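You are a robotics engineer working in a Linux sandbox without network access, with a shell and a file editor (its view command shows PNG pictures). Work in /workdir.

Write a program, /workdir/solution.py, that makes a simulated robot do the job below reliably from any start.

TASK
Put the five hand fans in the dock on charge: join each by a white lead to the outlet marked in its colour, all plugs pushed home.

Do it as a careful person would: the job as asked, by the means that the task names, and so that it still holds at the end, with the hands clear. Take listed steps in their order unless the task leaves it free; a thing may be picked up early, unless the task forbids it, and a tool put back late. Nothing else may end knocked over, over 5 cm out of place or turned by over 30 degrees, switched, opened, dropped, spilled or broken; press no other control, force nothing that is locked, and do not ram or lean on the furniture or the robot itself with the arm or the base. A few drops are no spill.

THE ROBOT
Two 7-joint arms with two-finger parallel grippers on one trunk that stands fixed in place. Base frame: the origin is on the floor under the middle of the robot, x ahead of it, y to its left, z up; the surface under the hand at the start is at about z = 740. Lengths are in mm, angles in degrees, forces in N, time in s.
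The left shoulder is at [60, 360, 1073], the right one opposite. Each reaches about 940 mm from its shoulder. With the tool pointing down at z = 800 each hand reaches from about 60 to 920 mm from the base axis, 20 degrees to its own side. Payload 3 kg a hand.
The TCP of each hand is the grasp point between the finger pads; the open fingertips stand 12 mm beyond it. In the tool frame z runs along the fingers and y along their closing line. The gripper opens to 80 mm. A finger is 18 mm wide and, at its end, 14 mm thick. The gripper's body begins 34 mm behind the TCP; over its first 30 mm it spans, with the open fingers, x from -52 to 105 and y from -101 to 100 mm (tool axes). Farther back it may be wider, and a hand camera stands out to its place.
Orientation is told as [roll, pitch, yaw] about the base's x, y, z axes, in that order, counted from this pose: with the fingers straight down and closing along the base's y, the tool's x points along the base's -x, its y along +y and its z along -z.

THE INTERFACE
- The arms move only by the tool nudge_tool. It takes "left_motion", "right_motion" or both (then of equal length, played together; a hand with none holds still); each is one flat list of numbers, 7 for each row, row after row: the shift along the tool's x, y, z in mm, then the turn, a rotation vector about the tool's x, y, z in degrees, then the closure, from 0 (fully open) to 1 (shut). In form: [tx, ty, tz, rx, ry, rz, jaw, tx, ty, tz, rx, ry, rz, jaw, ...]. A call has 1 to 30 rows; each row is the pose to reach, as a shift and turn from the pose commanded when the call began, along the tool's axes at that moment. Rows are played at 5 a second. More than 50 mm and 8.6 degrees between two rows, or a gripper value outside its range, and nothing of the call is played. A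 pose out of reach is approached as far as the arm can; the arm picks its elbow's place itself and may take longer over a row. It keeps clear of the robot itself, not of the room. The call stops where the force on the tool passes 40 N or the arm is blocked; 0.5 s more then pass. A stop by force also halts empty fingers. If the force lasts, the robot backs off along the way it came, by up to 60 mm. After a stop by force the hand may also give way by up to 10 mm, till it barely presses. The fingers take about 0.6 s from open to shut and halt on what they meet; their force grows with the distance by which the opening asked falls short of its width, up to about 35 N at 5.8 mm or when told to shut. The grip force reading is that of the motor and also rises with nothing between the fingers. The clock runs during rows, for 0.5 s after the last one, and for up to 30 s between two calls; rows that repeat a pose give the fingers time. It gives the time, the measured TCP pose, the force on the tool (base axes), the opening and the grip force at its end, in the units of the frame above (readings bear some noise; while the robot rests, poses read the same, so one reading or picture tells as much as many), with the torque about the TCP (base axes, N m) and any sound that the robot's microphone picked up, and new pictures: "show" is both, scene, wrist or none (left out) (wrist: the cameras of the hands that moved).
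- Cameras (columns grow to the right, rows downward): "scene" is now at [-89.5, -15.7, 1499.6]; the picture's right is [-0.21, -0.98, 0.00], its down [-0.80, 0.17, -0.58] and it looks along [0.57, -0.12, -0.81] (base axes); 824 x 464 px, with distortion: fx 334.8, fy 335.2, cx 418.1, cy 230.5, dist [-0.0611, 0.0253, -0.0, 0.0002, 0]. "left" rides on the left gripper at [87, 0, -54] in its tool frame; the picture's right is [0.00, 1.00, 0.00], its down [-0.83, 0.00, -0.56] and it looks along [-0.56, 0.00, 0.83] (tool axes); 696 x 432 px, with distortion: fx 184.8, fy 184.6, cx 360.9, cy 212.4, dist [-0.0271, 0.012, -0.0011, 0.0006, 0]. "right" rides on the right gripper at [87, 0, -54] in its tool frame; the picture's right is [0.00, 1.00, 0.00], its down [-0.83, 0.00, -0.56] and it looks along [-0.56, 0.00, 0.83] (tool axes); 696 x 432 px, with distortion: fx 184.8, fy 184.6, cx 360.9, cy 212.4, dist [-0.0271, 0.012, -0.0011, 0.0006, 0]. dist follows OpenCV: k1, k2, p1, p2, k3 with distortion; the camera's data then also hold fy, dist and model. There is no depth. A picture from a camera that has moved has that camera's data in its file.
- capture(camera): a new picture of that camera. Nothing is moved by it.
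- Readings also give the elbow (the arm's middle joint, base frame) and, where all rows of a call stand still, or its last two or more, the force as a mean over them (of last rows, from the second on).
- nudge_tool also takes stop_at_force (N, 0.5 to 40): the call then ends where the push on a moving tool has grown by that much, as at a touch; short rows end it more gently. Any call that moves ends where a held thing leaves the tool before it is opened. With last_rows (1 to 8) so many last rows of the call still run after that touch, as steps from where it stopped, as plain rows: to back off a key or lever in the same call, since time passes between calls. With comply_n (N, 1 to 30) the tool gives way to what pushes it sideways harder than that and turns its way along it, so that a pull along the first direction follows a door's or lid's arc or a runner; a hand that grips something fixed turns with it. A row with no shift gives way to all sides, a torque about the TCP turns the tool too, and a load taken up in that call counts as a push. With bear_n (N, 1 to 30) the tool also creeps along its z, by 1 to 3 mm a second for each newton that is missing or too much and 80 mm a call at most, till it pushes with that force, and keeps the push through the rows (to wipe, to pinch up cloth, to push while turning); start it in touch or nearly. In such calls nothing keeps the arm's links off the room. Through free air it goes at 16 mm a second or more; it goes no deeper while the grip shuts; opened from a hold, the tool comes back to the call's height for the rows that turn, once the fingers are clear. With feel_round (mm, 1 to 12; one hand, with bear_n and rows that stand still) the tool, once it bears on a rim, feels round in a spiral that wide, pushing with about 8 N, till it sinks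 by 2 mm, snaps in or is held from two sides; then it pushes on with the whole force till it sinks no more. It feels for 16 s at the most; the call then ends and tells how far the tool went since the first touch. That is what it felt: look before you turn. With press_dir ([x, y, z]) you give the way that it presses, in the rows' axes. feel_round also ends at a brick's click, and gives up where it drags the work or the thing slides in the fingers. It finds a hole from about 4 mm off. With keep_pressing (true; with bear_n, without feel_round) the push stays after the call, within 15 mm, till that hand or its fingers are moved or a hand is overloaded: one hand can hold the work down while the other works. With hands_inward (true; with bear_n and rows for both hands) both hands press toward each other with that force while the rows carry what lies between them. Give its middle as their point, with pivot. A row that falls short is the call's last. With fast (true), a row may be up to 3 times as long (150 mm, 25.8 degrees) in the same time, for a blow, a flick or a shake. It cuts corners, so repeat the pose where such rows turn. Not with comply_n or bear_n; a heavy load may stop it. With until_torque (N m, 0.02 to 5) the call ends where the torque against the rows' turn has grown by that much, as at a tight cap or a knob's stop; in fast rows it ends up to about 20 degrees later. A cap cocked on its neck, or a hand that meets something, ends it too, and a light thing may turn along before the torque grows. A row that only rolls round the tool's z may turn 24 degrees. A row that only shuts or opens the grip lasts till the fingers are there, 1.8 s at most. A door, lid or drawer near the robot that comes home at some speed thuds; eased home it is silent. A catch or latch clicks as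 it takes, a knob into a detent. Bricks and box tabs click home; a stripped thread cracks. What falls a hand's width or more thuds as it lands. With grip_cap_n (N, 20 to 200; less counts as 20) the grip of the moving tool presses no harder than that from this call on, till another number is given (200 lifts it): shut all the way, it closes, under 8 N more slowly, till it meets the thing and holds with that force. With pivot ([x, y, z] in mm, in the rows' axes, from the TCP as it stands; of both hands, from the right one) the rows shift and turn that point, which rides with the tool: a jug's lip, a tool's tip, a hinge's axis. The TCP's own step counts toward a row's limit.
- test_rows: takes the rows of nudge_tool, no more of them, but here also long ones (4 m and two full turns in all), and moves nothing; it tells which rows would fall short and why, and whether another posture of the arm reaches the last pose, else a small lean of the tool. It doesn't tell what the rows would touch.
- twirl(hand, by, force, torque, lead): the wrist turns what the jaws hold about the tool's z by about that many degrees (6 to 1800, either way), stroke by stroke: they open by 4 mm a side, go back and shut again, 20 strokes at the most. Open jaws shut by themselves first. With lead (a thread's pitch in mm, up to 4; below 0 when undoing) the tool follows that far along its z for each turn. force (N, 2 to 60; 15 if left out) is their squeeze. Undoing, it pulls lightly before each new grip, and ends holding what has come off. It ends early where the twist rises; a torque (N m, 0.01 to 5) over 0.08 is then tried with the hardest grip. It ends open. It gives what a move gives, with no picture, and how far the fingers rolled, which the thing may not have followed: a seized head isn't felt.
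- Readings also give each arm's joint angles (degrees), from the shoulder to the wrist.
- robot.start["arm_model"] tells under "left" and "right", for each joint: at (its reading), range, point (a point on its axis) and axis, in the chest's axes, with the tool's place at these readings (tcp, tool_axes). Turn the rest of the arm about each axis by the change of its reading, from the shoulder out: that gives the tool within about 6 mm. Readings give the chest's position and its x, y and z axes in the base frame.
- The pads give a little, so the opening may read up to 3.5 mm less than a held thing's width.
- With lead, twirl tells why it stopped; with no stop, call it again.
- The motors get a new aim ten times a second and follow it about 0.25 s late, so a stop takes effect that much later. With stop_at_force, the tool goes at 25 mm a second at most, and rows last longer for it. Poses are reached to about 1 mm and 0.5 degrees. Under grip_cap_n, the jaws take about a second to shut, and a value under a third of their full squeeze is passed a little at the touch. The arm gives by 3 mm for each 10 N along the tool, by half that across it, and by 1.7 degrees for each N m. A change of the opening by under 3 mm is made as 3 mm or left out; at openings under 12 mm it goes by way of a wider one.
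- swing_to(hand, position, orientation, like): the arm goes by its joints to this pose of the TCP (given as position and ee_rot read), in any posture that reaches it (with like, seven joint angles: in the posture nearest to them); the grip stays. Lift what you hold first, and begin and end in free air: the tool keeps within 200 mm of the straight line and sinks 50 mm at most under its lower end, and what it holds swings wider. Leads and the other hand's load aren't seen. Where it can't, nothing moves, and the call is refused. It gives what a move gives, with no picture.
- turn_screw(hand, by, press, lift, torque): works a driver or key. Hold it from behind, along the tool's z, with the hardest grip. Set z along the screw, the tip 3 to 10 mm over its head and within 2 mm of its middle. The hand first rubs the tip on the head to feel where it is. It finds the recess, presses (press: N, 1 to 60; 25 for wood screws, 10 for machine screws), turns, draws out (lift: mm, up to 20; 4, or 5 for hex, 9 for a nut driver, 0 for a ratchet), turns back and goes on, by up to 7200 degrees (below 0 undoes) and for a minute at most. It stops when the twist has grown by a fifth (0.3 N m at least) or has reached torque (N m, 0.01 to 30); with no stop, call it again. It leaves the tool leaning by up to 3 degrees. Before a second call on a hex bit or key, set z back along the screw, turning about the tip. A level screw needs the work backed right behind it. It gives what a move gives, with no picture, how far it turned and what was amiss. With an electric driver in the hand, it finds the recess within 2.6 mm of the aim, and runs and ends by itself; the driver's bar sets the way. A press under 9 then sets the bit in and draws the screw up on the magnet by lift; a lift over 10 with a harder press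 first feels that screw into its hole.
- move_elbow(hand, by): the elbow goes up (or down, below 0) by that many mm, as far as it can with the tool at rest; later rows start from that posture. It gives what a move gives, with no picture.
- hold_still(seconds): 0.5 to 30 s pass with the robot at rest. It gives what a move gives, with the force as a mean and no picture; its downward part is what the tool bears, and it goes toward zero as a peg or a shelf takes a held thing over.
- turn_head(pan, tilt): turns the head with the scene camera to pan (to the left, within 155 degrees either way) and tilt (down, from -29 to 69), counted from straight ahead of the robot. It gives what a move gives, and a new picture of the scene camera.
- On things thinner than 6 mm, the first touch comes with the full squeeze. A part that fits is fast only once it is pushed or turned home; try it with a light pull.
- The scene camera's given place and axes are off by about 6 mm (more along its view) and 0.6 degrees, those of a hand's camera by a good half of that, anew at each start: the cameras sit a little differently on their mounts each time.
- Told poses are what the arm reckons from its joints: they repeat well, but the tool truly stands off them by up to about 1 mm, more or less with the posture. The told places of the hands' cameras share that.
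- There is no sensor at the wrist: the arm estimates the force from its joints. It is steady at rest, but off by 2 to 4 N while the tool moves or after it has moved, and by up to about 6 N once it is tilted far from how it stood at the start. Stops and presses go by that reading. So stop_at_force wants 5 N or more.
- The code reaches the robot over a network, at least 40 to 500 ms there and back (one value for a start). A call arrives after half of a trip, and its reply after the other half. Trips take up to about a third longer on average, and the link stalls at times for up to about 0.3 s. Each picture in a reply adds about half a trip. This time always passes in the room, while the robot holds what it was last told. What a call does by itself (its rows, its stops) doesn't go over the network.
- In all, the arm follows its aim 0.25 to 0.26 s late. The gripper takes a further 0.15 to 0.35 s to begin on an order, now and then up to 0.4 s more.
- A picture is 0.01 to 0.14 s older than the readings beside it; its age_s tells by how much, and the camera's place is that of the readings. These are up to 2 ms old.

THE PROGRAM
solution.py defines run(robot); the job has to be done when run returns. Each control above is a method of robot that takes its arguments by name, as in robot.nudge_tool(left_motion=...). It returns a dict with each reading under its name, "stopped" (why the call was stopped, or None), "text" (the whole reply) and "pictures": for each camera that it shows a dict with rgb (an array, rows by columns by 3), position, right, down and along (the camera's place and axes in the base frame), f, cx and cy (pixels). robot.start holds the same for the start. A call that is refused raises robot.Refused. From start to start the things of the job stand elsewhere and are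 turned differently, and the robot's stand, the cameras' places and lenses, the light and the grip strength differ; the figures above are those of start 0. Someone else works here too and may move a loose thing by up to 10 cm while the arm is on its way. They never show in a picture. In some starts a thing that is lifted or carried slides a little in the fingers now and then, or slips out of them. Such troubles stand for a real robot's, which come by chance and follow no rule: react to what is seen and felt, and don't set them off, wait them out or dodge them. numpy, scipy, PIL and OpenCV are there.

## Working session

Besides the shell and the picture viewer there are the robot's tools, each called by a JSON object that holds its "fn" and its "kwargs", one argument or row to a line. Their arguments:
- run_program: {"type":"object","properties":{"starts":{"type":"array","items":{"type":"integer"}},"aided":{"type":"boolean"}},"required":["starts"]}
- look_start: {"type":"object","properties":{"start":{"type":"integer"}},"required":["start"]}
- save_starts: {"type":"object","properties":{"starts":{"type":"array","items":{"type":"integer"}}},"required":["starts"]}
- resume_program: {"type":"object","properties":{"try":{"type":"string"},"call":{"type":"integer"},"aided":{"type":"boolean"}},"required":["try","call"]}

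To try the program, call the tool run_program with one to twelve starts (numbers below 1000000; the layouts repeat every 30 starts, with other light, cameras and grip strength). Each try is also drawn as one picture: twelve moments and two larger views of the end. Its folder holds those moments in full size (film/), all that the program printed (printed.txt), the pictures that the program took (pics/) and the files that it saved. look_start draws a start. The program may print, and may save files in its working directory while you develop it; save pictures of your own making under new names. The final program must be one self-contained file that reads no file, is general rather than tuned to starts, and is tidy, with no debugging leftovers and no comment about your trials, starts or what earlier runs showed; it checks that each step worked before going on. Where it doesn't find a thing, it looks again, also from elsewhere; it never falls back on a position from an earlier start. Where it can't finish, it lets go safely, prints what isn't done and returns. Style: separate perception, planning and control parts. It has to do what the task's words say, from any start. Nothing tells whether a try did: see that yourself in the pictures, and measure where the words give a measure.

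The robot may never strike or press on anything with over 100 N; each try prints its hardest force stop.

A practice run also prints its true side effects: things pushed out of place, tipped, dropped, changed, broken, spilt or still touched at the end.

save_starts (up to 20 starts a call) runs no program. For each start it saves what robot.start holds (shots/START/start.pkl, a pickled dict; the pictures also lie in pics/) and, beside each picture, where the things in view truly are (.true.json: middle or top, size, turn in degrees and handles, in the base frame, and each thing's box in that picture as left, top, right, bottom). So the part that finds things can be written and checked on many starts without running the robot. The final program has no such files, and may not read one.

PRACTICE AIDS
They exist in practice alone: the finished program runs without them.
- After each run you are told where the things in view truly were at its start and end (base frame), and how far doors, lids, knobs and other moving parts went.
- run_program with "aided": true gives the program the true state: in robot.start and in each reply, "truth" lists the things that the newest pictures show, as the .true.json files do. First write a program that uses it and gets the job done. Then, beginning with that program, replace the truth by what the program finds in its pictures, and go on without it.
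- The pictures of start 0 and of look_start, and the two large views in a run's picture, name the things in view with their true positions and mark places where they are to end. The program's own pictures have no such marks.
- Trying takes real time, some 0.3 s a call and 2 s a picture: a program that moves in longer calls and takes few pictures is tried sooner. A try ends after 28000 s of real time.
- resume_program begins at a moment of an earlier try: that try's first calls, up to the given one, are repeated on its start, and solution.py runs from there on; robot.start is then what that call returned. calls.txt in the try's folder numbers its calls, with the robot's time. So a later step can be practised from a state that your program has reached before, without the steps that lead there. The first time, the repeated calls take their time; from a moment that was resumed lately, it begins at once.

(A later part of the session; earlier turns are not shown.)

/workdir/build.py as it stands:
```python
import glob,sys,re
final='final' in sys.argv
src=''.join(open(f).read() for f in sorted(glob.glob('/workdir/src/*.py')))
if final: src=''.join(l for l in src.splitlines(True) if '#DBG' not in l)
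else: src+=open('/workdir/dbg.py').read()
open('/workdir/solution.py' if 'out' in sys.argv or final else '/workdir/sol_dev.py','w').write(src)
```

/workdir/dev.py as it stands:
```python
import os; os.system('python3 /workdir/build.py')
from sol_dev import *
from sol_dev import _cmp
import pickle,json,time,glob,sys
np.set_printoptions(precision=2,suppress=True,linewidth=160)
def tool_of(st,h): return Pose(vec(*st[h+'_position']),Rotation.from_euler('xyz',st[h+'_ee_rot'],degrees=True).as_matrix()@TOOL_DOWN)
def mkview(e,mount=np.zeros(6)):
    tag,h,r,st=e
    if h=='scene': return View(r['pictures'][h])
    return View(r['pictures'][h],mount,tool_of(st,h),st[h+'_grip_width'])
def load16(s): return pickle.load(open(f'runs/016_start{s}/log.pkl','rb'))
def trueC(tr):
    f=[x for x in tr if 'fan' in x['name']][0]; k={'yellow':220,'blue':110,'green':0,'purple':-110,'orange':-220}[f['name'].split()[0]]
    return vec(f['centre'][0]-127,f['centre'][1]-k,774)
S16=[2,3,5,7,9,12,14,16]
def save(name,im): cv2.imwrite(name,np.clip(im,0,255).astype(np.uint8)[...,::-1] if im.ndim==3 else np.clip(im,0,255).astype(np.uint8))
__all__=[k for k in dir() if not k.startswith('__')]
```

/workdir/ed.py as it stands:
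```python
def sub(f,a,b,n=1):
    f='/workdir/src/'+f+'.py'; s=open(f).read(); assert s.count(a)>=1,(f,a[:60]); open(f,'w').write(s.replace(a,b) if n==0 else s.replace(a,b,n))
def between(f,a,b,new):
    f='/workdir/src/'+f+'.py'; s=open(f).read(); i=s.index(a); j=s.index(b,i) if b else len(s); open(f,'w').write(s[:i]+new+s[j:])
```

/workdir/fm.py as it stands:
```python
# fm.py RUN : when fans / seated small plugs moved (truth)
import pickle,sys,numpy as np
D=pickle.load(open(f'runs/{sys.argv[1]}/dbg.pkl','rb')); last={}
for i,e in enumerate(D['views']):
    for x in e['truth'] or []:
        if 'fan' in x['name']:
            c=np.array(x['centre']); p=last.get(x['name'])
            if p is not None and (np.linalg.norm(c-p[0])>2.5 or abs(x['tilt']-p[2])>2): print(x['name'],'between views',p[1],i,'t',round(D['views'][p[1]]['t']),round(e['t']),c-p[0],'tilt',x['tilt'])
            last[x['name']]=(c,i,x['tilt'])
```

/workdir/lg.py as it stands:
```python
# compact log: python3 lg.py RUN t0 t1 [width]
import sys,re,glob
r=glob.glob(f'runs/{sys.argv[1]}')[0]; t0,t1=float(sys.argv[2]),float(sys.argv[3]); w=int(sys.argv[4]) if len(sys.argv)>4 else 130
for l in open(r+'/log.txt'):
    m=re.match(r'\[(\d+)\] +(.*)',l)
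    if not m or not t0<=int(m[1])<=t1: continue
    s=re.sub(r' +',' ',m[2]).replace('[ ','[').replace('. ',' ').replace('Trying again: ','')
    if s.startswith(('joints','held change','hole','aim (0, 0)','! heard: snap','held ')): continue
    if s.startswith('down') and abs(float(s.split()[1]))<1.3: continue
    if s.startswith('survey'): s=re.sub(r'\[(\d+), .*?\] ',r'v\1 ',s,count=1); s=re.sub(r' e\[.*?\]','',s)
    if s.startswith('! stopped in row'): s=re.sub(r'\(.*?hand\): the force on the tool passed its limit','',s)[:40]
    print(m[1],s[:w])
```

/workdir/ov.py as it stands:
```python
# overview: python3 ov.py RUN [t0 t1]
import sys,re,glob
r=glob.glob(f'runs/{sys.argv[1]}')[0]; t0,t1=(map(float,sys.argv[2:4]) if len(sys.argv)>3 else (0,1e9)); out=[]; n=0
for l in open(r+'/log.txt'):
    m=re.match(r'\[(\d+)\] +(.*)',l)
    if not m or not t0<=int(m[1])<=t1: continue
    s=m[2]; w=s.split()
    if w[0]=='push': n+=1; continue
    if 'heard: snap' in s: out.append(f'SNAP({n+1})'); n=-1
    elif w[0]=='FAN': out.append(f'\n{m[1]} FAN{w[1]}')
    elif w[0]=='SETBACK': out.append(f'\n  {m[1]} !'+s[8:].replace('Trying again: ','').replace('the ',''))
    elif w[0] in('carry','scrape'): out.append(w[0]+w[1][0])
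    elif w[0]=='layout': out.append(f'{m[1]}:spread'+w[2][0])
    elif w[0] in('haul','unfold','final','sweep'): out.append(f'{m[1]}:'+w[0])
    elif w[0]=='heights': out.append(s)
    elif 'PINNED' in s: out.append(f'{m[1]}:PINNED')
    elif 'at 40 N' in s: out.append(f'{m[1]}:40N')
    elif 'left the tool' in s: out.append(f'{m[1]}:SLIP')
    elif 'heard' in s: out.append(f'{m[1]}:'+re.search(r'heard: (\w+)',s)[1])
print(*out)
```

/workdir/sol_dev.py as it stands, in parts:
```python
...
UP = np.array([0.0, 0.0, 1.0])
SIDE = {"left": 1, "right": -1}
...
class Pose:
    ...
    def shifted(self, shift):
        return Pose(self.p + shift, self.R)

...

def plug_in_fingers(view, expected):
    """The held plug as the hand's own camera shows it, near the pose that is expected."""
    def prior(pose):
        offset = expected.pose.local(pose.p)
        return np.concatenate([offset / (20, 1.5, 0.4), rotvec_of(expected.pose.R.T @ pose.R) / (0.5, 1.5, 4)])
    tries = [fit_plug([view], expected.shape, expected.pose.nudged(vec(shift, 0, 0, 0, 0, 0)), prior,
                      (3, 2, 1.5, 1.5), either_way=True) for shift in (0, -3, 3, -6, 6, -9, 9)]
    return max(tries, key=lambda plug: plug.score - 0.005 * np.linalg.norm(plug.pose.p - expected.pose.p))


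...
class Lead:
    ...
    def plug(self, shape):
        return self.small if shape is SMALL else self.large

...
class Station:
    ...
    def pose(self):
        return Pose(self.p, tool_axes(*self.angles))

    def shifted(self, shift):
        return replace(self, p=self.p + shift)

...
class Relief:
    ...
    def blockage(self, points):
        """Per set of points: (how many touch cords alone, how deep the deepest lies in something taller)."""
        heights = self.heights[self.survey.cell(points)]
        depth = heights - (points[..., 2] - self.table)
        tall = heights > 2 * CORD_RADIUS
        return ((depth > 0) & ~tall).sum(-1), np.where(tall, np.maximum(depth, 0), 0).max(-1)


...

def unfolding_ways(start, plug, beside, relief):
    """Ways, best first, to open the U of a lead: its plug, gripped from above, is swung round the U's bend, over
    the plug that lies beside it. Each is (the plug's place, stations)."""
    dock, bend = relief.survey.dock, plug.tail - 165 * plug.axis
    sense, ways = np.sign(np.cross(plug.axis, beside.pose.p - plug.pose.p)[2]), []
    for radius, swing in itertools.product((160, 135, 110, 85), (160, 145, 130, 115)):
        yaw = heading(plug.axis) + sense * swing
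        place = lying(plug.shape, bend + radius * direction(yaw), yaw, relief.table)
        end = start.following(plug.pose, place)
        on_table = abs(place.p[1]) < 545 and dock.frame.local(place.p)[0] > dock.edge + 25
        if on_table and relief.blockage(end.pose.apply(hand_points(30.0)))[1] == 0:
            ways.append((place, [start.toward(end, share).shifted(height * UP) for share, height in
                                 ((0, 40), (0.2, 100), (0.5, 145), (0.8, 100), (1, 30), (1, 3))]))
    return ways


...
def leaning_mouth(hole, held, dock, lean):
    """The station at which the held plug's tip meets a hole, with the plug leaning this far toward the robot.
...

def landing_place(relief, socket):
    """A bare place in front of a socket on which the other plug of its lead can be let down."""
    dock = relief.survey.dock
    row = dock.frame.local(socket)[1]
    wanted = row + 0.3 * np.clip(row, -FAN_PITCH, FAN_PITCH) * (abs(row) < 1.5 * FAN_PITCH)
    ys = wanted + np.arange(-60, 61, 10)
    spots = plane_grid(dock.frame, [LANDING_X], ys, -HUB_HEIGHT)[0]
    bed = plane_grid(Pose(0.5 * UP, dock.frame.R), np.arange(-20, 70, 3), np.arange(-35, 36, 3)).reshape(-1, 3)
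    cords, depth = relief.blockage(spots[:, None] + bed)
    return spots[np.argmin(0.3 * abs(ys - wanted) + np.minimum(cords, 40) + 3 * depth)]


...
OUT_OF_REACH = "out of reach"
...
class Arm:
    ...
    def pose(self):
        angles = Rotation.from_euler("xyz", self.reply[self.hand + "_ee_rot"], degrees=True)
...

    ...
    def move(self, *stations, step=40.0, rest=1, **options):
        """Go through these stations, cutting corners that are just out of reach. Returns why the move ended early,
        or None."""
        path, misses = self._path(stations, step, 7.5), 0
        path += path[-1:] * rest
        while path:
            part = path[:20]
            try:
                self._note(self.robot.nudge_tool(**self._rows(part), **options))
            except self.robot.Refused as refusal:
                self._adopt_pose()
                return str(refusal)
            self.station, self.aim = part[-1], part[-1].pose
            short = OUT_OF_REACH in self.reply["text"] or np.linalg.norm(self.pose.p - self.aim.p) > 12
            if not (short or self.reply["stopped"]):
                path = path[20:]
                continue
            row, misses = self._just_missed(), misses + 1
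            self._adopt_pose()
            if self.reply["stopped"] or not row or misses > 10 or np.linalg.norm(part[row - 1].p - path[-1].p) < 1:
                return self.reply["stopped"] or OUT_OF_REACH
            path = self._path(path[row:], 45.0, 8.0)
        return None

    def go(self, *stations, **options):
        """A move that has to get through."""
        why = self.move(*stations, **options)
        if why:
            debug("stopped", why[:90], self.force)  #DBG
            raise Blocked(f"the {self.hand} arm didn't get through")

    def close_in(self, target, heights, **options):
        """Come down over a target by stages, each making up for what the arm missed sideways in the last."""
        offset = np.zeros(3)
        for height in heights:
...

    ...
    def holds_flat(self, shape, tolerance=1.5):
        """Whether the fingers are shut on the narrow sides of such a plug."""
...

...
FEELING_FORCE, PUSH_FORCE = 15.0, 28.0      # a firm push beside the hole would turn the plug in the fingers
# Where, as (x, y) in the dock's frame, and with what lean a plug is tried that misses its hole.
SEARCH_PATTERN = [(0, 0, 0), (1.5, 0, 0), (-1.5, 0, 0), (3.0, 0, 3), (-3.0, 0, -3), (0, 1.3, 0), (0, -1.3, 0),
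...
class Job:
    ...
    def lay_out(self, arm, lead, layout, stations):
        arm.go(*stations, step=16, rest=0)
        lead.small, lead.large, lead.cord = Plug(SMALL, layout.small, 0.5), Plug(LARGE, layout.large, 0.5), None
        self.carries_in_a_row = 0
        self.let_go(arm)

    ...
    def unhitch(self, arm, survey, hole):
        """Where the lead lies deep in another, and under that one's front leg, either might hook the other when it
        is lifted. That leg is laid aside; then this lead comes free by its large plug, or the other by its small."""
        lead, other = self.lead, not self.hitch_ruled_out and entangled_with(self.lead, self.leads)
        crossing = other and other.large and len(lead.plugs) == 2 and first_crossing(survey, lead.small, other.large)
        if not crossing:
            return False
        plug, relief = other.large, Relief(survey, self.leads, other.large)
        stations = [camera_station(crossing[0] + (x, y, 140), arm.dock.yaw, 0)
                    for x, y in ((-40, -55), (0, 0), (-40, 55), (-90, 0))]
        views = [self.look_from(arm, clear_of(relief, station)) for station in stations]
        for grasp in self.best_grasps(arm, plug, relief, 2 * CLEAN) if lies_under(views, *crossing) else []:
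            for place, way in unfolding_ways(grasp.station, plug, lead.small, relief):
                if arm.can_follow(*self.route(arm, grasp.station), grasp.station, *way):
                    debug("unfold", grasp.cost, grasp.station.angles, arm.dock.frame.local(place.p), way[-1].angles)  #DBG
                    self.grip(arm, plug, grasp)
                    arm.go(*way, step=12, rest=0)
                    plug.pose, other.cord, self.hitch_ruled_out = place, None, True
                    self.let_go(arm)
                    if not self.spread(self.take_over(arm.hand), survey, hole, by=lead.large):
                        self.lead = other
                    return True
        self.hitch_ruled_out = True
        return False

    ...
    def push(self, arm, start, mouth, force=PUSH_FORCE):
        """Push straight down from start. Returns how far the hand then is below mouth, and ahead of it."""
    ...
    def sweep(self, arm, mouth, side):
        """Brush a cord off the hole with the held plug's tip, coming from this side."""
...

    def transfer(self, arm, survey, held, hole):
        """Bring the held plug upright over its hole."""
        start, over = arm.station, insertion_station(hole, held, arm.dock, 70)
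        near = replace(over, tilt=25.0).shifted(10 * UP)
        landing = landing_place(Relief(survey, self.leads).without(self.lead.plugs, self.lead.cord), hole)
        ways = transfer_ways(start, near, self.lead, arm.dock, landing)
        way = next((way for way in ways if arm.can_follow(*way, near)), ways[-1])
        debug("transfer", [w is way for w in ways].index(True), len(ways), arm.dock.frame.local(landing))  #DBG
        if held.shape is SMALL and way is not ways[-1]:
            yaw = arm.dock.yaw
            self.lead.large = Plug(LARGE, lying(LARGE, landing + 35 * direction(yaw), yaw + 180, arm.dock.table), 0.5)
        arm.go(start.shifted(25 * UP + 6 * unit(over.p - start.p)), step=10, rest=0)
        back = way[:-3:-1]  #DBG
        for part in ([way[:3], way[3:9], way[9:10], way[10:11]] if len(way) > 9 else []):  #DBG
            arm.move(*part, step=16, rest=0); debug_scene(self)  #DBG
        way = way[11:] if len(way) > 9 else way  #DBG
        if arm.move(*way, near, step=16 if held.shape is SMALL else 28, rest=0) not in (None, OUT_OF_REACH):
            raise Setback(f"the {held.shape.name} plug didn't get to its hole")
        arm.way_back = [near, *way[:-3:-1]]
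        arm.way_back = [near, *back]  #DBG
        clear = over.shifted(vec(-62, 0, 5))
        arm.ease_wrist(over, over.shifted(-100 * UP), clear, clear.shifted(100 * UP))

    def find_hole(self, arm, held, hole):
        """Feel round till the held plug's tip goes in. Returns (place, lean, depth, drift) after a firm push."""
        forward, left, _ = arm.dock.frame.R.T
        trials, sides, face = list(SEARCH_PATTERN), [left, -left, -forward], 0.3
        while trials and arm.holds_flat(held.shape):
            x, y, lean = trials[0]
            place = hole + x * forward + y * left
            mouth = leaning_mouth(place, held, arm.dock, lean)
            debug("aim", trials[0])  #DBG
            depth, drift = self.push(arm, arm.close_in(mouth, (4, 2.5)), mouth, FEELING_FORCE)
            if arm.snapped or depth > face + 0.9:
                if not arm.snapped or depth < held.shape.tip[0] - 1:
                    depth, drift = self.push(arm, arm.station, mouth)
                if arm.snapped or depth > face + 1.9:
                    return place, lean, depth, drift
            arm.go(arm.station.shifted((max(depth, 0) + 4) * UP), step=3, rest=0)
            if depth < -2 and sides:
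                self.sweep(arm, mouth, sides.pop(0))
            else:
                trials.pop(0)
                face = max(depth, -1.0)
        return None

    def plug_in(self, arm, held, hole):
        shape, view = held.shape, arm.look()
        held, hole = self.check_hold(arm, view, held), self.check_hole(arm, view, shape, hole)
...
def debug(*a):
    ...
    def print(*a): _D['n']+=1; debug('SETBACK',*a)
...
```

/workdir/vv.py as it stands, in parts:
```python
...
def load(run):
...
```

View /workdir/v/m.png

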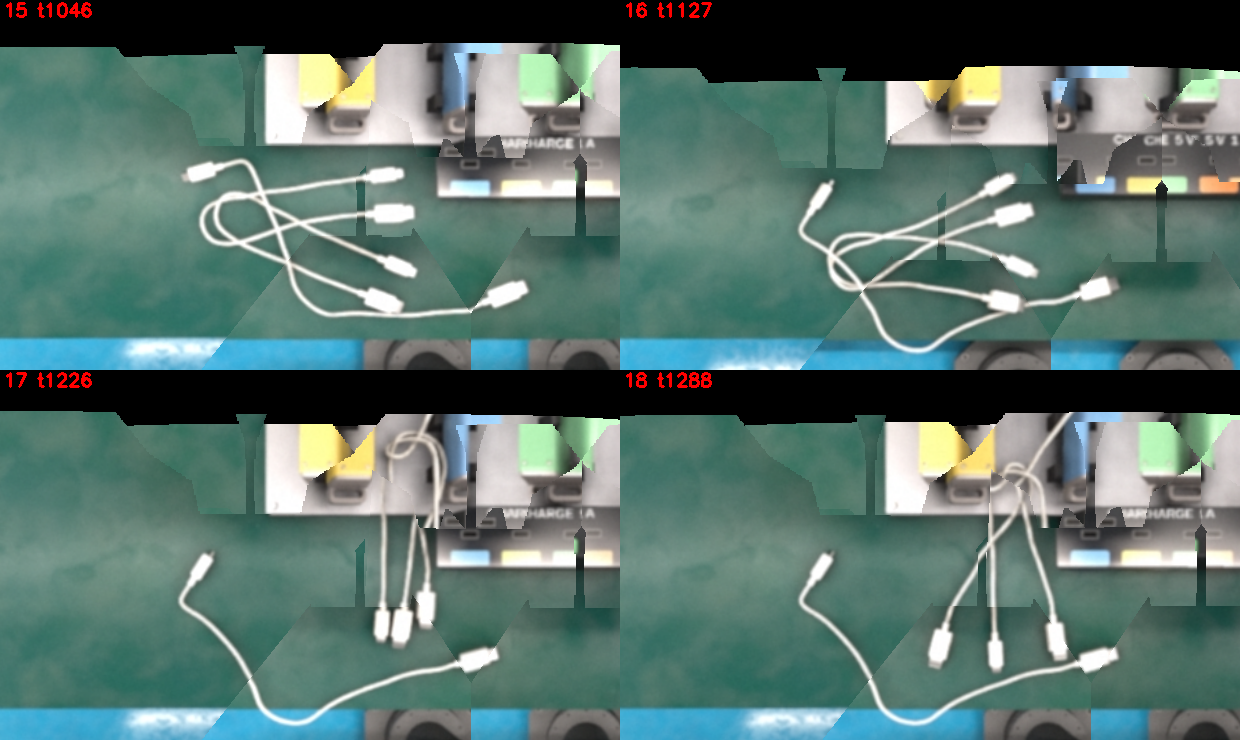

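```bash
cd /workdir; python3 - <<'E'
from ed import *
sub('f_plan','''def landing_place(''','''def next_trial(misses):
    """Where a plug that has missed its hole at these places is most likely to find it, and with what lean.

    Places are (x, y), in the dock's axes, from where the hole was expected. A plug that has turned in the fingers
    is off along x."""
    x, y = np.meshgrid(np.arange(-8, 10, 0.25), np.arange(-4, 4.1, 0.25), indexing="ij")
    chance = ((1 + ((x - 0.5) / 3.0) ** 2) * (1 + (y / 1.5) ** 2)) ** -2.0
    for missed_x, missed_y in misses:
        chance *= 1 - 0.95 * np.exp(-((x - missed_x) / 1.25) ** 4 - ((y - missed_y) / 1.05) ** 4)
    best = np.argmax(ndimage.gaussian_filter(chance, (2.5, 2.0)))
    return x.flat[best], y.flat[best], np.interp(x.flat[best], (-6, -2, 1.5, 3), (-11, 0, 0, 3))


def landing_place(''')
between('h_job','# Where, as (x, y) in the dock','LEANS =','TRIALS_PER_HOLE = 32\n')
between('h_job','    def find_hole','    def plug_in','''    def find_hole(self, arm, held, hole):
        """Feel round till the held plug's tip goes in. Returns (place, lean, depth, drift) after a firm push."""
        forward, left, _ = arm.dock.frame.R.T
        misses, sides, face = [], [left, -left, -forward], 0.3
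        while len(misses) < TRIALS_PER_HOLE and arm.holds_flat(held.shape):
            x, y, lean = next_trial(misses)
            place = hole + x * forward + y * left
            mouth = leaning_mouth(place, held, arm.dock, lean)
            debug("aim", (float(x), float(y), round(lean)))  #DBG
            depth, drift = self.push(arm, arm.close_in(mouth, (4, 2.5)), mouth, FEELING_FORCE)
            touched = (x + drift, y + (arm.pose.p - mouth.p) @ left)
            if arm.snapped or depth > face + 0.9:
                if not arm.snapped or depth < held.shape.tip[0] - 1:
                    depth, drift = self.push(arm, arm.station, mouth)
                if arm.snapped or depth > face + 1.9:
                    return place, lean, depth, drift
            arm.go(arm.station.shifted((max(depth, 0) + 4) * UP), step=3, rest=0)
            if depth < -2 and sides:
                self.sweep(arm, mouth, sides.pop(0))
            else:
                misses.append(np.clip(touched, (x - 1, y - 1), (x + 1, y + 1)))
                face = max(depth, -1.0)
        return None

''')
sub('g_ctl','misses > 10','misses > 25')
sub('g_ctl','''    def go(self, *stations, **options):
        """A move that has to get through."""
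        why = self.move(*stations, **options)
        if why:
''','''    def go(self, *stations, within=0.0, **options):
        """A move that has to get through, or, if its end is out of reach, to come within this distance of it."""
        why = self.move(*stations, **options)
        if why and not (why == OUT_OF_REACH and np.linalg.norm(self.pose.p - stations[-1].p) < within):
''')
sub('h_job','arm.go(*way, step=12, rest=0)\n                    plug.pose','arm.go(*way, within=35, step=12, rest=0)\n                    plug.pose')
sub('h_job','arm.go(*stations, step=16, rest=0)','arm.go(*stations, within=25, step=16, rest=0)')
sub('h_job','unfolding_ways(grasp.station,','unfolding_ways(arm.hand, grasp.station,')
sub('f_plan','def unfolding_ways(start,','def unfolding_ways(hand, start,')
sub('f_plan','''        if on_table and relief.blockage(end.pose''','''        in_range = -215 < SIDE[hand] * end.yaw < 170
        if on_table and in_range and relief.blockage(end.pose''')
E
python3 build.py; grep -h "unfold" runs/05*/log.txt; cat d28.py | head -30; python3 - <<'E'
from sol_dev import *
m=[]
rng=np.random.default_rng(0)
for i in range(32):
    t=next_trial(m); m.append((t[0]+rng.normal()*.4,t[1]+rng.normal()*.4)); print(np.round(t,1),end=' ')
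E
```

```text
[1359] unfold 0.75 [99.2  0.   0. ] [-123.5  448.4  -29.5] [-45.8   0.    0. ]
[313] unfold 0.0 [91.6  0.   0. ] [-97.7 481.7 -29.5] [-68.4   0.    0. ]
[385] unfold 0.0 [-86.3   0.    0. ] [-119.2  501.1  -29.5] [-246.3    0.     0. ]
[686] unfold 0.75 [99.2  0.   0. ] [-123.1  448.   -29.5] [-45.8   0.    0. ]
[1070] unfold 3.3 [70.2  0.   0. ] [ 36.7 480.1 -29.5] [230.2   0.    0. ]
from vv import *
D=load('054_start26'); S=survey_of(D,7); S.dock.edge=-168; dock=S.dock; L=pair_plugs(S,[])
l,o=[(l,o) for l in L for o in [entangled_with(l,L)] if o][0]
A,B=sorted((l,o),key=lambda l:np.mean([p.pose.p[0] for p in l.plugs]))
c=first_crossing(S,A.small,B.large); print(dock.frame.local(c[0]),heading(c[1]),heading(c[2]))
near=[view_of(D,i) for i in range(66,70)]
for way in c[1:]:
    print([round(cord_height(near,c[0]+k*way,way)-dock.table,1) for k in (-25,-20,-15,-10,10,15,20,25)])
ims=[]
for v in near:
    g=plane_grid(Pose(c[0],dock.frame.R),np.arange(35,-35,-.2),np.arange(35,-35,-.2)); im=v.sample(g,smooth=cv2.INTER_CUBIC).clip(0,255).astype(np.uint8)
    for way in c[1:]:
        for k in (-14,0,14): q=k*way; cv2.circle(im,(int(175-q[1]*5),int(175-q[0]*5)),2,(255,0,0),-1)
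    ims.append(im)
save('v/m.png',np.hstack(ims))
[0.5 0.  0. ] [-1.2  0.   0. ] [2.2 0.  1.5] [0.5 1.2 0. ] [ 0.5 -1.5  0. ] [-2.8  0.  -2.1] [3.8 0.  3. ] [-0.8  1.2  0. ] [ 1.8 -1.2  0.5] [-1.2 -1.2  0. ] [4.5 0.  3. ] [2.8 1.5 2.5] [ 4. -1.  3.] [-0.5  2.2  0. ] [-4.8  0.  -7.6] [-2.8 -1.2 -2.1] [6.2 0.  3. ] [-3.   1.2 -2.8] [ 2.8 -1.8  2.5] [0.5 0.5 0. ] [-1.2 -2.2  0. ] [0.8 3.2 0. ] [ 0.5 -0.8  0. ] [ 0.5 -3.5  0. ] [ -6.8   0.  -11. ] [-0.5  3.2  0. ] [-1.  -3.2  0. ] [4.  1.8 3. ] [8. 0. 3.] [ 6.2 -1.   3. ] [-5.  -1.2 -8.2] [ -8.   0. -11.] 
```

```bash
cd /workdir; python3 - <<'E'
from ed import *
between('h_job','        back = way[:-3:-1]  #DBG','        if arm.move(*way, near','')
sub('h_job','        arm.way_back = [near, *back]  #DBG\n','')
E
python3 build.py out && python3 -c "import solution" && rm -f log.txt; cp -r src src_057
```

```text
(no output)
```

{"fn": "run_program", "kwargs": {
  "starts": [62,69,77,73,81,116],
  "aided": true
}}

```text
start 62: the program ran to its end; ended at 1174 s after 600 calls; force stops 0; side effects: none; picture: runs/057_start62/film.png
truly, at the start (base frame, mm): white lead middle [550.0, 382.0, 742.0]; large plug middle [531.0, 273.0, 744.0], turned -180.0 degrees; small plug middle [569.0, 273.0, 744.0], turned -180.0 degrees; white lead middle [431.0, 359.0, 742.0]; large plug middle [446.0, 249.0, 744.0], turned -162.0 degrees; small plug middle [482.0, 261.0, 744.0], turned -162.0 degrees; white lead middle [492.0, 4.0, 742.0]; large plug middle [468.0, 112.0, 744.0], turned 3.0 degrees; small plug middle [506.0, 114.0, 744.0], turned 3.0 degrees; white lead middle [571.0, -277.0, 742.0]; large plug middle [537.0, -174.0, 744.0], turned 14.0 degrees; small plug middle [574.0, -165.0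, 744.0], turned 14.0 degrees; white lead middle [454.0, -269.0, 742.0]; large plug middle [458.0, -158.0, 744.0], turned -12.0 degrees; small plug middle [496.0, -166.0, 744.0], turned -12.0 degrees; orange hand fan middle [697.0, -180.0, 769.0], turned -90.0 degrees
truly, at the end (base frame, mm): white lead middle [617.0, 204.0, 809.0]; large plug middle [570.0, 85.0, 788.0], turned 90.0 degrees; small plug middle [688.0, 259.0, 794.0], turned 91.0 degrees; white lead middle [636.0, 187.0, 796.0]; large plug middle [569.0, 129.0, 788.0], turned 91.0 degrees; small plug middle [688.0, 150.0, 794.0], turned 91.0 degrees; white lead middle [639.0, 75.0, 796.0]; large plug middle [571.0, 40.0, 788.0], turned -90.0 degrees; small plug middle [688.0, 41.0, 794.0], turned 90.0 degrees; white lead middle [658.0, -93.0, 817.0]; large plug middle [570.0, -5.0, 788.0], turned -90.0 degrees; small plug middle [688.0, -180.0, 794.0], turned 91.0 degrees; white lead middle [637.0, -107.0, 799.0]; large plug middle [569.0, -50.0, 788.0], turned 89.0 degrees; small plug middle [688.0, -70.0, 794.0], turned 89.0 degrees
seated 10 setbacks 0

start 69: the program ran to its end; ended at 1464 s after 866 calls; force stops 0; side effects: charging lead4 a on the floor; charging lead4 b on the floor; picture: runs/057_start69/film.png
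truly, at the start (base frame, mm): white lead middle [500.0, 242.0, 743.0]; large plug middle [479.0, 133.0, 744.0], turned 179.0 degrees; small plug middle [517.0, 133.0, 744.0], turned -179.0 degrees; white lead middle [452.0, 257.0, 742.0]; large plug middle [392.0, 164.0, 744.0], turned 157.0 degrees; small plug middle [427.0, 149.0, 744.0], turned 159.0 degrees; white lead middle [409.0, -111.0, 742.0]; large plug middle [416.0, 0.0, 744.0], turned -14.0 degrees; small plug middle [453.0, -9.0, 744.0], turned -14.0 degrees; white lead middle [458.0, -322.0, 742.0]; large plug middle [444.0, -212.0, 744.0], turned -3.0 degrees; small plug middle [482.0, -214.0, 744.0], turned -3.0 degrees; white lead middle [426.0, -411.0, 743.0]; large plug middle [409.0, -301.0, 744.0], turned -1.0 degrees; small plug middle [447.0, -302.0, 744.0], turned -2.0 degrees; yellow hand fan middle [647.0, 160.0, 769.0], turned -90.0 degrees
truly, at the end (base frame, mm): white lead middle [568.0, 103.0, 809.0]; large plug middle [520.0, -15.0, 788.0], turned 90.0 degrees; small plug middle [638.0, 159.0, 794.0], turned 91.0 degrees; white lead middle [586.0, 87.0, 796.0]; large plug middle [520.0, 30.0, 788.0], turned 90.0 degrees; small plug middle [637.0, 50.0, 794.0], turned 91.0 degrees; white lead middle [598.0, -117.0, 809.0]; large plug middle [520.0, -60.0, 788.0], turned 90.0 degrees; small plug middle [637.0, -59.0, 794.0], turned 89.0 degrees; white lead middle [249.0, -97.0, 28.0]; large plug middle [300.0, -192.0, 6.0], turned -151.0 degrees; small plug middle [302.0, -169.0, 5.0], turned -115.0 degrees; white lead middle [592.0, -208.0, 798.0]; large plug middle [520.0, -150.0, 788.0], turned 89.0 degrees; small plug middle [637.0, -169.0, 794.0], turned 89.0 degrees
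seated 8 setbacks 10

start 77: the program ran to its end; ended at 1578 s after 1198 calls; force stops 0; side effects: none; picture: runs/057_start77/film.png
truly, at the start (base frame, mm): white lead middle [374.0, 352.0, 743.0]; large plug middle [375.0, 243.0, 744.0], turned -175.0 degrees; small plug middle [413.0, 247.0, 744.0], turned -168.0 degrees; white lead middle [320.0, 382.0, 743.0]; large plug middle [285.0, 277.0, 744.0], turned 171.0 degrees; small plug middle [322.0, 271.0, 744.0], turned 172.0 degrees; white lead middle [311.0, -64.0, 742.0]; large plug middle [301.0, 47.0, 744.0], turned -4.0 degrees; small plug middle [339.0, 44.0, 744.0], turned -4.0 degrees; white lead middle [413.0, -299.0, 742.0]; large plug middle [390.0, -190.0, 744.0], turned 2.0 degrees; small plug middle [428.0, -189.0, 744.0], turned 2.0 degrees; white lead middle [335.0, -277.0, 742.0]; large plug middle [320.0, -167.0, 744.0], turned -2.0 degrees; small plug middle [358.0, -168.0, 744.0], turned -2.0 degrees; orange hand fan middle [547.0, -180.0, 769.0], turned -90.0 degrees
truly, at the end (base frame, mm): white lead middle [463.0, 203.0, 814.0]; large plug middle [420.0, 85.0, 788.0], turned 90.0 degrees; small plug middle [537.0, 260.0, 794.0], turned 91.0 degrees; white lead middle [481.0, 188.0, 796.0]; large plug middle [420.0, 130.0, 788.0], turned 89.0 degrees; small plug middle [537.0, 151.0, 794.0], turned 91.0 degrees; white lead middle [506.0, -16.0, 809.0]; large plug middle [420.0, 40.0, 788.0], turned 91.0 degrees; small plug middle [537.0, 40.0, 794.0], turned 89.0 degrees; white lead middle [511.0, -95.0, 815.0]; large plug middle [421.0, -5.0, 788.0], turned -90.0 degrees; small plug middle [537.0, -180.0, 794.0], turned 90.0 degrees; white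 lead middle [491.0, -105.0, 799.0]; large plug middle [419.0, -50.0, 788.0], turned 90.0 degrees; small plug middle [537.0, -67.0, 795.0], turned 87.0 degrees; yellow hand fan middle [547.0, 260.0, 769.0], turned -90.0 degrees
seated 9 setbacks 6

start 73: the program ran to its end; ended at 1130 s after 648 calls; force stops 1, the hardest at 40 N; side effects: none; picture: runs/057_start73/film.png
truly, at the start (base frame, mm): white lead middle [532.0, 232.0, 742.0]; large plug middle [488.0, 133.0, 744.0], turned 160.0 degrees; small plug middle [523.0, 120.0, 744.0], turned 160.0 degrees; white lead middle [435.0, 177.0, 742.0]; large plug middle [390.0, 76.0, 744.0], turned 166.0 degrees; small plug middle [427.0, 67.0, 744.0], turned 166.0 degrees; white lead middle [459.0, -133.0, 742.0]; large plug middle [416.0, -33.0, 744.0], turned 20.0 degrees; small plug middle [452.0, -20.0, 744.0], turned 20.0 degrees; white lead middle [472.0, -380.0, 743.0]; large plug middle [480.0, -267.0, 744.0], turned -14.0 degrees; small plug middle [515.0, -280.0, 744.0], turned -12.0 degrees; white lead middle [454.0, -441.0, 743.0]; large plug middle [393.0, -348.0, 744.0], turned 24.0 degrees; small plug middle [427.0, -333.0, 744.0], turned 23.0 degrees; orange hand fan middle [647.0, -330.0, 769.0], turned -90.0 degrees
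truly, at the end (base frame, mm): white lead middle [608.0, 18.0, 819.0]; large plug middle [520.0, -65.0, 788.0], turned -91.0 degrees; small plug middle [638.0, 110.0, 794.0], turned 90.0 degrees; white lead middle [595.0, 37.0, 796.0]; large plug middle [519.0, -20.0, 788.0], turned 90.0 degrees; small plug middle [638.0, -1.0, 794.0], turned 91.0 degrees; white lead middle [593.0, -92.0, 810.0]; large plug middle [520.0, -110.0, 788.0], turned -90.0 degrees; small plug middle [637.0, -110.0, 794.0], turned 89.0 degrees; white lead middle [568.0, -276.0, 810.0]; large plug middle [520.0, -155.0, 788.0], turned 90.0 degrees; small plug middle [637.0, -330.0, 794.0], turned 89.0 degrees; white lead middle [590.0, -257.0, 798.0]; large plug middle [519.0, -200.0, 788.0], turned 89.0 degrees; small plug middle [636.0, -220.0, 794.0], turned 89.0 degrees; orange hand fan middle [646.0, -330.0, 769.0], turned -90.0 degrees
seated 10 setbacks 0

start 81: the program ran to its end; ended at 1115 s after 674 calls; force stops 0; side effects: none; picture: runs/057_start81/film.png
truly, at the start (base frame, mm): white lead middle [434.0, 217.0, 742.0]; large plug middle [484.0, 119.0, 744.0], turned -145.0 degrees; small plug middle [515.0, 142.0, 744.0], turned -145.0 degrees; white lead middle [453.0, 228.0, 744.0]; large plug middle [402.0, 129.0, 745.0], turned 164.0 degrees; small plug middle [437.0, 119.0, 744.0], turned 167.0 degrees; white lead middle [406.0, -128.0, 742.0]; large plug middle [420.0, -18.0, 744.0], turned -17.0 degrees; small plug middle [456.0, -29.0, 744.0], turned -17.0 degrees; white lead middle [492.0, -335.0, 742.0]; large plug middle [483.0, -224.0, 744.0], turned -5.0 degrees; small plug middle [521.0, -228.0, 744.0], turned -5.0 degrees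; white lead middle [351.0, -364.0, 740.0]; large plug middle [391.0, -260.0, 744.0], turned -31.0 degrees; small plug middle [423.0, -280.0, 744.0], turned -31.0 degrees; orange hand fan middle [647.0, -280.0, 769.0], turned -90.0 degrees
truly, at the end (base frame, mm): white lead middle [567.0, 104.0, 809.0]; large plug middle [520.0, -15.0, 788.0], turned 90.0 degrees; small plug middle [637.0, 159.0, 794.0], turned 91.0 degrees; white lead middle [588.0, 87.0, 796.0]; large plug middle [520.0, 30.0, 788.0], turned 90.0 degrees; small plug middle [637.0, 50.0, 794.0], turned 91.0 degrees; white lead middle [587.0, -24.0, 797.0]; large plug middle [520.0, -60.0, 788.0], turned -90.0 degrees; small plug middle [638.0, -59.0, 794.0], turned 90.0 degrees; white lead middle [567.0, -227.0, 809.0]; large plug middle [520.0, -105.0, 788.0], turned 90.0 degrees; small plug middle [637.0, -280.0, 794.0], turned 89.0 degrees; white lead middle [585.0, -208.0, 798.0]; large plug middle [519.0, -150.0, 788.0], turned 90.0 degrees; small plug middle [637.0, -170.0, 794.0], turned 89.0 degrees
seated 10 setbacks 0

start 116: the program ran to its end; ended at 1450 s after 1011 calls; force stops 0; side effects: none; picture: runs/057_start116/film.png
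truly, at the start (base frame, mm): white lead middle [380.0, 321.0, 745.0]; large plug middle [377.0, 209.0, 744.0], turned -178.0 degrees; small plug middle [415.0, 217.0, 744.0], turned -174.0 degrees; white lead middle [351.0, 312.0, 743.0]; large plug middle [290.0, 220.0, 744.0], turned 160.0 degrees; small plug middle [325.0, 203.0, 744.0], turned 157.0 degrees; white lead middle [261.0, -14.0, 742.0]; large plug middle [294.0, 92.0, 744.0], turned -27.0 degrees; small plug middle [328.0, 75.0, 744.0], turned -27.0 degrees; white lead middle [429.0, -277.0, 742.0]; large plug middle [385.0, -178.0, 744.0], turned 20.0 degrees; small plug middle [420.0, -165.0, 744.0], turned 20.0 degrees; white lead middle [336.0, -281.0, 742.0]; large plug middle [299.0, -176.0, 744.0], turned 10.0 degrees; small plug middle [336.0, -169.0, 744.0], turned 10.0 degrees; orange hand fan middle [547.0, -180.0, 769.0], turned -90.0 degrees
truly, at the end (base frame, mm): white lead middle [469.0, 198.0, 810.0]; large plug middle [420.0, 85.0, 788.0], turned 90.0 degrees; small plug middle [536.0, 260.0, 794.0], turned 92.0 degrees; white lead middle [487.0, 109.0, 795.0]; large plug middle [420.0, 130.0, 788.0], turned -90.0 degrees; small plug middle [538.0, 150.0, 794.0], turned 90.0 degrees; white lead middle [491.0, -5.0, 808.0]; large plug middle [420.0, 40.0, 788.0], turned 91.0 degrees; small plug middle [536.0, 40.0, 794.0], turned 90.0 degrees; white lead middle [466.0, -125.0, 809.0]; large plug middle [420.0, -5.0, 788.0], turned 90.0 degrees; small plug middle [537.0, -180.0, 794.0], turned 90.0 degrees; white lead middle [490.0, -108.0, 799.0]; large plug middle [421.0, -50.0, 788.0], turned 91.0 degrees; small plug middle [537.0, -70.0, 794.0], turned 90.0 degrees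; yellow hand fan middle [546.0, 260.0, 769.0], turned -90.0 degrees
seated 10 setbacks 1
```

```bash
cd /workdir; for s in 62 69 77 73 81 116; do echo "== $s"; python3 ov.py 057_start$s; python3 fm.py 057_start$s; done; python3 st5.py 57 2
```

```text
== 62

79 FAN2 111:spreadl SNAP(2) carryl SNAP(2) 
335 FAN1 SNAP(8) carryl SNAP(2) 
542 FAN3 SNAP(2) carryl SNAP(3) 
716 FAN0 SNAP(2) carryl carryl SNAP(2) 
935 FAN4 954:spreadl SNAP(2) SNAP(2) 1168:final
== 69

78 FAN2 carrys SNAP(4) carryl SNAP(2) 
270 FAN1 SNAP(2) carryl SNAP(1) 
426 FAN3 carrys 
  482 !hand met something above table. SNAP(3) carryl carryl SNAP(2) 
732 FAN0 carrys carrys SNAP(2) carryl carryl SNAP(2) 
993 FAN4 1011:final 
1044 FAN4 
  1068 !no lead is in sight. carrys carrys 1165:thud 
  1190 !no lead is in sight. 
  1216 !no lead is in sight. 
  1245 !no lead is in sight. 
  1271 !no lead is in sight. 
  1301 !no lead is in sight. 
  1328 !no lead is in sight. 1349:final 
1383 FAN4 1404:final 
1438 FAN4 1459:final 
  1464 !Not done: small plug for fan 5 from left isn't home. 
  1464 !Not done: large plug for fan 5 from left isn't home.
== 77

72 FAN2 carrys carrys SNAP(2) 
  214 !large plug isn't in sight. 252:haul carryl SNAP(2) 
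353 FAN1 SNAP(2) 437:haul scrapel scrapel scrapel SNAP(2) 
641 FAN3 carrys SNAP(5) carryl SNAP(2) 
812 FAN0 SNAP(2) scrapel 
  893 !left arm didn't get through. scrapel 
  927 !fingers met something above plug. scrapel 
  961 !fingers met something above plug. 994:haul scrapel scrapel scrapel 1152:haul SNAP(2) 
1242 FAN4 1258:spreadl SNAP(2) scrapel scrapel scrapel 1465:haul SNAP(4) 1573:final 
  1573 !The small plug of fan 4 from left has come out. 
  1578 !Not done: small plug for fan 4 from left isn't home.
== 73

74 FAN2 carrys 130:40N carrys SNAP(2) carryl SNAP(2) 
308 FAN1 SNAP(2) carryl carryl SNAP(2) 
512 FAN3 heights 5.29 2.72 carrys SNAP(2) carryl SNAP(2) 
694 FAN0 714:spreadl SNAP(2) carryl SNAP(2) 
908 FAN4 carrys SNAP(1) carryl SNAP(2) 1126:final
== 81

67 FAN2 98:spreadl SNAP(2) carryl SNAP(2) 
286 FAN1 heights 6.66 3.48 carrys SNAP(2) carryl carryl SNAP(2) 
507 FAN3 SNAP(2) carryl SNAP(2) 
655 FAN0 SNAP(2) carryl carryl SNAP(2) 
849 FAN4 carrys carrys SNAP(2) carryl carryl SNAP(2) 1111:final
== 116

73 FAN2 carrys SNAP(2) carryl SNAP(2) 
275 FAN1 heights 2.55 4.81 310:unfold 343:spreadl carrys SNAP(2) scrapel scrapel scrapel carryl 
  605 !left arm didn't get through. scrapel scrapel carryl SNAP(2) 
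770 FAN3 SNAP(2) carryl carryl SNAP(2) 
969 FAN0 SNAP(2) SNAP(2) 
1107 FAN4 carrys SNAP(2) 1210:haul scrapel scrapel scrapel SNAP(2) 1446:final
s 29 [((1, True), 26), ((3, True), 2), ((7, True), 1)]
l 29 [((1, True), 27), ((2, True), 1), ((3, True), 1)]
057_start62 400 s tilt 1 e  0.3 -1.2 -0.2 hole -0.25 OK A(0.5,0.0,0):0.6 A(-1.0,-0.25,0):0.3 A(2.0,-0.25,1):0.2 A(0.5,-1.0,0):0.4 A(3.0,0.0,3):0.2 A(-1.25,0.75,0):0.2 A(0.5,1.75,0):4.1/6.8
057_start69 158 s tilt 6 e -0.3  0.4  0.5 hole 0.0 OK A(0.5,0.0,0):0.8 A(-1.0,-0.25,0):0.5 A(2.0,-0.25,1):3.6/7.8
057_start77 711 s tilt 1 e -0.7 -0.1 -0.  hole 0.25 OK A(0.5,0.0,0):-1.6 A(-0.5,0.25,0):0.8/0.7 A(1.0,0.75,0):3.8/6.4
057_start77 1537 l tilt 4 e 0.8 0.7 1.1 hole 0.0 OK A(0.5,0.0,0):-0.1 A(-1.0,0.0,0):-0.1 A(2.5,0.0,2):4.4/8.9
```

```bash
cd /workdir; grep "FAN\|leads" runs/057_start69/log.txt | cut -c1-170 | sed -n 1,40p; python3 lg.py 057_start69 426 530 170; python3 lg.py 057_start69 1040 1195 170
```

```text
[78] FAN 2 -168.0
[104]   leads *[-66,50 -103,60 d15c] [-37,-153 -75,-152 d14c] [-93,207 -128,222 d11c] [-2,191 -40,191 d15c] [-72,-241 -110,-240 d12c]
[206]   leads [-37,-153 -75,-152 d13c] [-93,207 -128,222 d14c] [-2,191 -40,191 d16c] [-72,-241 -110,-240 d14c] *[- -103,-47 d46]
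[270] FAN 1 -168.0
[289]   leads *[-93,208 -127,223 d10c] [-37,-152 -75,-150 d19c] [-2,191 -40,191 d19c] [-72,-240 -110,-239 d12c]
[359]   leads [-37,-152 -75,-151 d15c] [-72,-240 -110,-239 d11c] [-2,191 -40,191 d27c] *[- -84,184 d40]
[426] FAN 3 -168.0
[444]   leads [-36,-153 -74,-152 d15c] [-2,191 -40,191 d17c] *[-71,-241 -110,-240 d13c]
[505]   leads *[-115,-145 -121,-233 d24c] [-2,191 -40,191 d16c] [-40,-154 - d60]
[576]   leads [-2,191 -40,191 d17c] *[- -86,-172 d36]
[661]   leads [-2,191 -40,191 d17c] *[- -136,-22 d21]
[732] FAN 0 -168.0
[751]   leads *[-2,191 -40,191 d22c]
[794]   leads *[-91,207 -40,192 d16c] [-41,-154 - d60]
[878]   leads [-41,-154 - d60] *[- -75,259 d32]
[929]   leads *[- -136,127 d18]
[993] FAN 4 -168.0
[1044] FAN 4 -168.0
[1091]   leads *[-40,-155 - d60]
[1136]   leads *[-94,-123 - d60]
[1383] FAN 4 -168.0
[1438] FAN 4 -168.0
426 after 52
426 FAN 3 -168.0
444 survey 5 v53 6 plugs; 
444 leads [-36,-153 -74,-152 d15c] [-2,191 -40,191 d17c] *[-71,-241 -110,-240 d13c]
444 overlaps [891, 0]
444 leaning False 0.0 0.01 0.5
444 carry small 2.3 [447.1 -300.8 754.8] [-91.3 15 0 ] [397.2 -194.5 743.4] -75.0
454 close 58 s[447 -300 744.] h88 r0 p-0 s0.84 e[-2.5 -0.2 0.1] tilt90
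462 grip 12.4
474 caged 59 s[402 -200 744.] h112 r0 p0 s0.83 e[-1 -0.1 0.1] tilt90
478 caged 60 s[403 -202 744.] h116 r0 p-0 s0.91 e[-0.5 0.2 0.1] tilt90
481 down 3.1 [0.1 1.5 3.6]
482 down 3.1 [0.5 2.3 4.2]
482 SETBACK the hand met something above the table.
505 survey 6 v61 5 plugs; s[479 -214 747.] h67 r90 p-0 s0.65 tilt90
505 leads *[-115,-145 -121,-233 d24c] [-2,191 -40,191 d16c] [-40,-154 - d60]
505 overlaps [0, 1]
505 leaning True 0.01 -0.03 0.49
514 close 66 s[403 -205 744.] h117 r0 p-0 s0.94 e[-0.5 -0.6 0.1] tilt87
521 grip 12.1
521 transfer 0 4 [-130 -143.1 -34 ]
1044 survey 13 v120 1 plugs; s[479 -215 747.] h41 r90 p-0 s0.65 tilt90
1044 FAN 4 -168.0
1068 survey 14 v130 1 plugs; s[478 -215 747.] h40 r90 p-0 s0.55 tilt90
1068 SETBACK no lead is in sight.
1091 survey 15 v135 1 plugs; s[478 -215 747.] h41 r90 p-0 s0.60 tilt90
1091 leads *[-40,-155 - d60]
1091 leaning False 89.99 -0.02 0.47
1091 carry small 0.0 [478.2 -214.8 754.1] [40.5 0 0 ] [427.2 -179.6 743.4] -105.0
1103 close 140 s[477 -215 747.] h41 r90 p-0 s0.94 e[1 -0.7 1.1] tilt90
1110 grip 6.8
1115 down 2.72 [-1 -0.7 0.4]
1116 no regrasp False
1136 survey 16 v141 1 plugs; s[425 -183 747.] h50 r90 p-0 s0.75 tilt89
1136 leads *[-94,-123 - d60]
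1136 leaning False 89.95 -0.01 0.49
1136 carry small 0.0 [424.5 -183 754.1] [-130.1 0 0 ] [377.3 -119.5 743.4] -90.0
1150 close 146 s[425 -182 747.] h49 r90 p-0 s0.73 e[-1.1 0.3 0.7] tilt89
1157 grip 6.8
1162 down 2.12 [-1.2 -1.7 1.1]
1165 ! heard: thud, thud, thud
1167 caged 147 None
1190 survey 17 v148 0 plugs; 
1190 SETBACK no lead is in sight.
```

```bash
cd /workdir; python3 lg.py 057_start77 700 812 170; python3 - <<'E'
from vv import *
D=load('057_start77')
last=None
for i,v in enumerate(D['views']):
    for x in v['truth'] or []:
        if x['name']=='small plug' and np.linalg.norm(np.array(x['centre'])-(537,-70,794))<8:
            s=(x['centre'],x['tilt'],x['yaw'])
            if s!=last: print(i,round(v['t']),s); last=s
E
```

```text
714 aim (0.5, 0.0, 0)
718 push [0.4 -0.7 1.6] [-2.7 1.7 2.2] False 12.1
719 aim (-0.5, 0.25, 0)
723 push [-0.5 -0.4 -0.8] [-2 1.8 3.6] False 12.1
726 push [0.4 0.2 -0.7] [0.9 1.9 1.9] False 12.1
727 aim (1.0, 0.75, 0)
732 push [-0.2 -0.5 -3.8] [-1.4 1.3 -0.7] False 12.1
735 push [-0.4 0.1 -6.4] [-0.9 2.4 2.6] True 12.3
739 after 107
755 survey 13 v108 5 plugs; l[338 -158 749.] h-169 r90 p0 s0.66 tilt90
755 tether [-30 -229.] 0.4
755 tether [-82 -197.] 0.6
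755 lane [13 -173.6 -18.5] 0.88
755 leads [7,-227 -30,-228 d22c] [-11,203 -48,195 d18c] *[- -81,-197 d37]
755 leaning False 90.0 0.02 0.48
755 carry large 0.0 [338.2 -157.5 755.5] [11 0 0.] [277.7 9.7 744.4] -15.0
763 close 113 l[338 -158 749.] h-169 r90 p0 s0.66 e[0.2 -0.8 -0.4] tilt90
769 grip 8.3
778 down 3.64 [1.2 0.4 1.5]
783 caged 114 l[281 8 745.] h150 r0 p-0 s0.80 e[-0 -0.7 1.2] tilt85
788 grip 16.3
788 transfer 0 6 [-130 -117 -34.]
800 aim (0.5, 0.0, 0)
804 push [-0.2 0.3 -4.8] [0.1 1.8 2.3] False 16.3
807 push [-0.1 0.3 -8.8] [-2.5 2.1 4 ] True 16.3
812 after 116
812 FAN 0 -168.0
107 739 ([536.0, -67.0, 795.0], 9, 87.0)
230 1495 ([537.0, -67.0, 795.0], 9, 87.0)
```

```bash
cd /workdir; grep "stands\|final" runs/057_start77/log.txt; python3 - <<'E'
from vv import *
D=load('057_start77')
last=None
for i,v in enumerate(D['views']):
    for x in v['truth'] or []:
        if x['name'].startswith('purple hand'):
            s=(x['centre'],x['tilt'],x['yaw'])
            if s!=last: print(i,round(v['t']),s); last=s
print(len(D['views']))
E
python3 vv.py 057_start77 2 2.2 200,20,520,300 106 107 239 240
```

```text
[1573] final 243
[1573]   stands small 0.78
[1573]   stands small 0.33
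10 50 ([547.0, -70.0, 769.0], 0, -90.0)
107 739 ([546.0, -70.0, 769.0], 0, -90.0)
244
```

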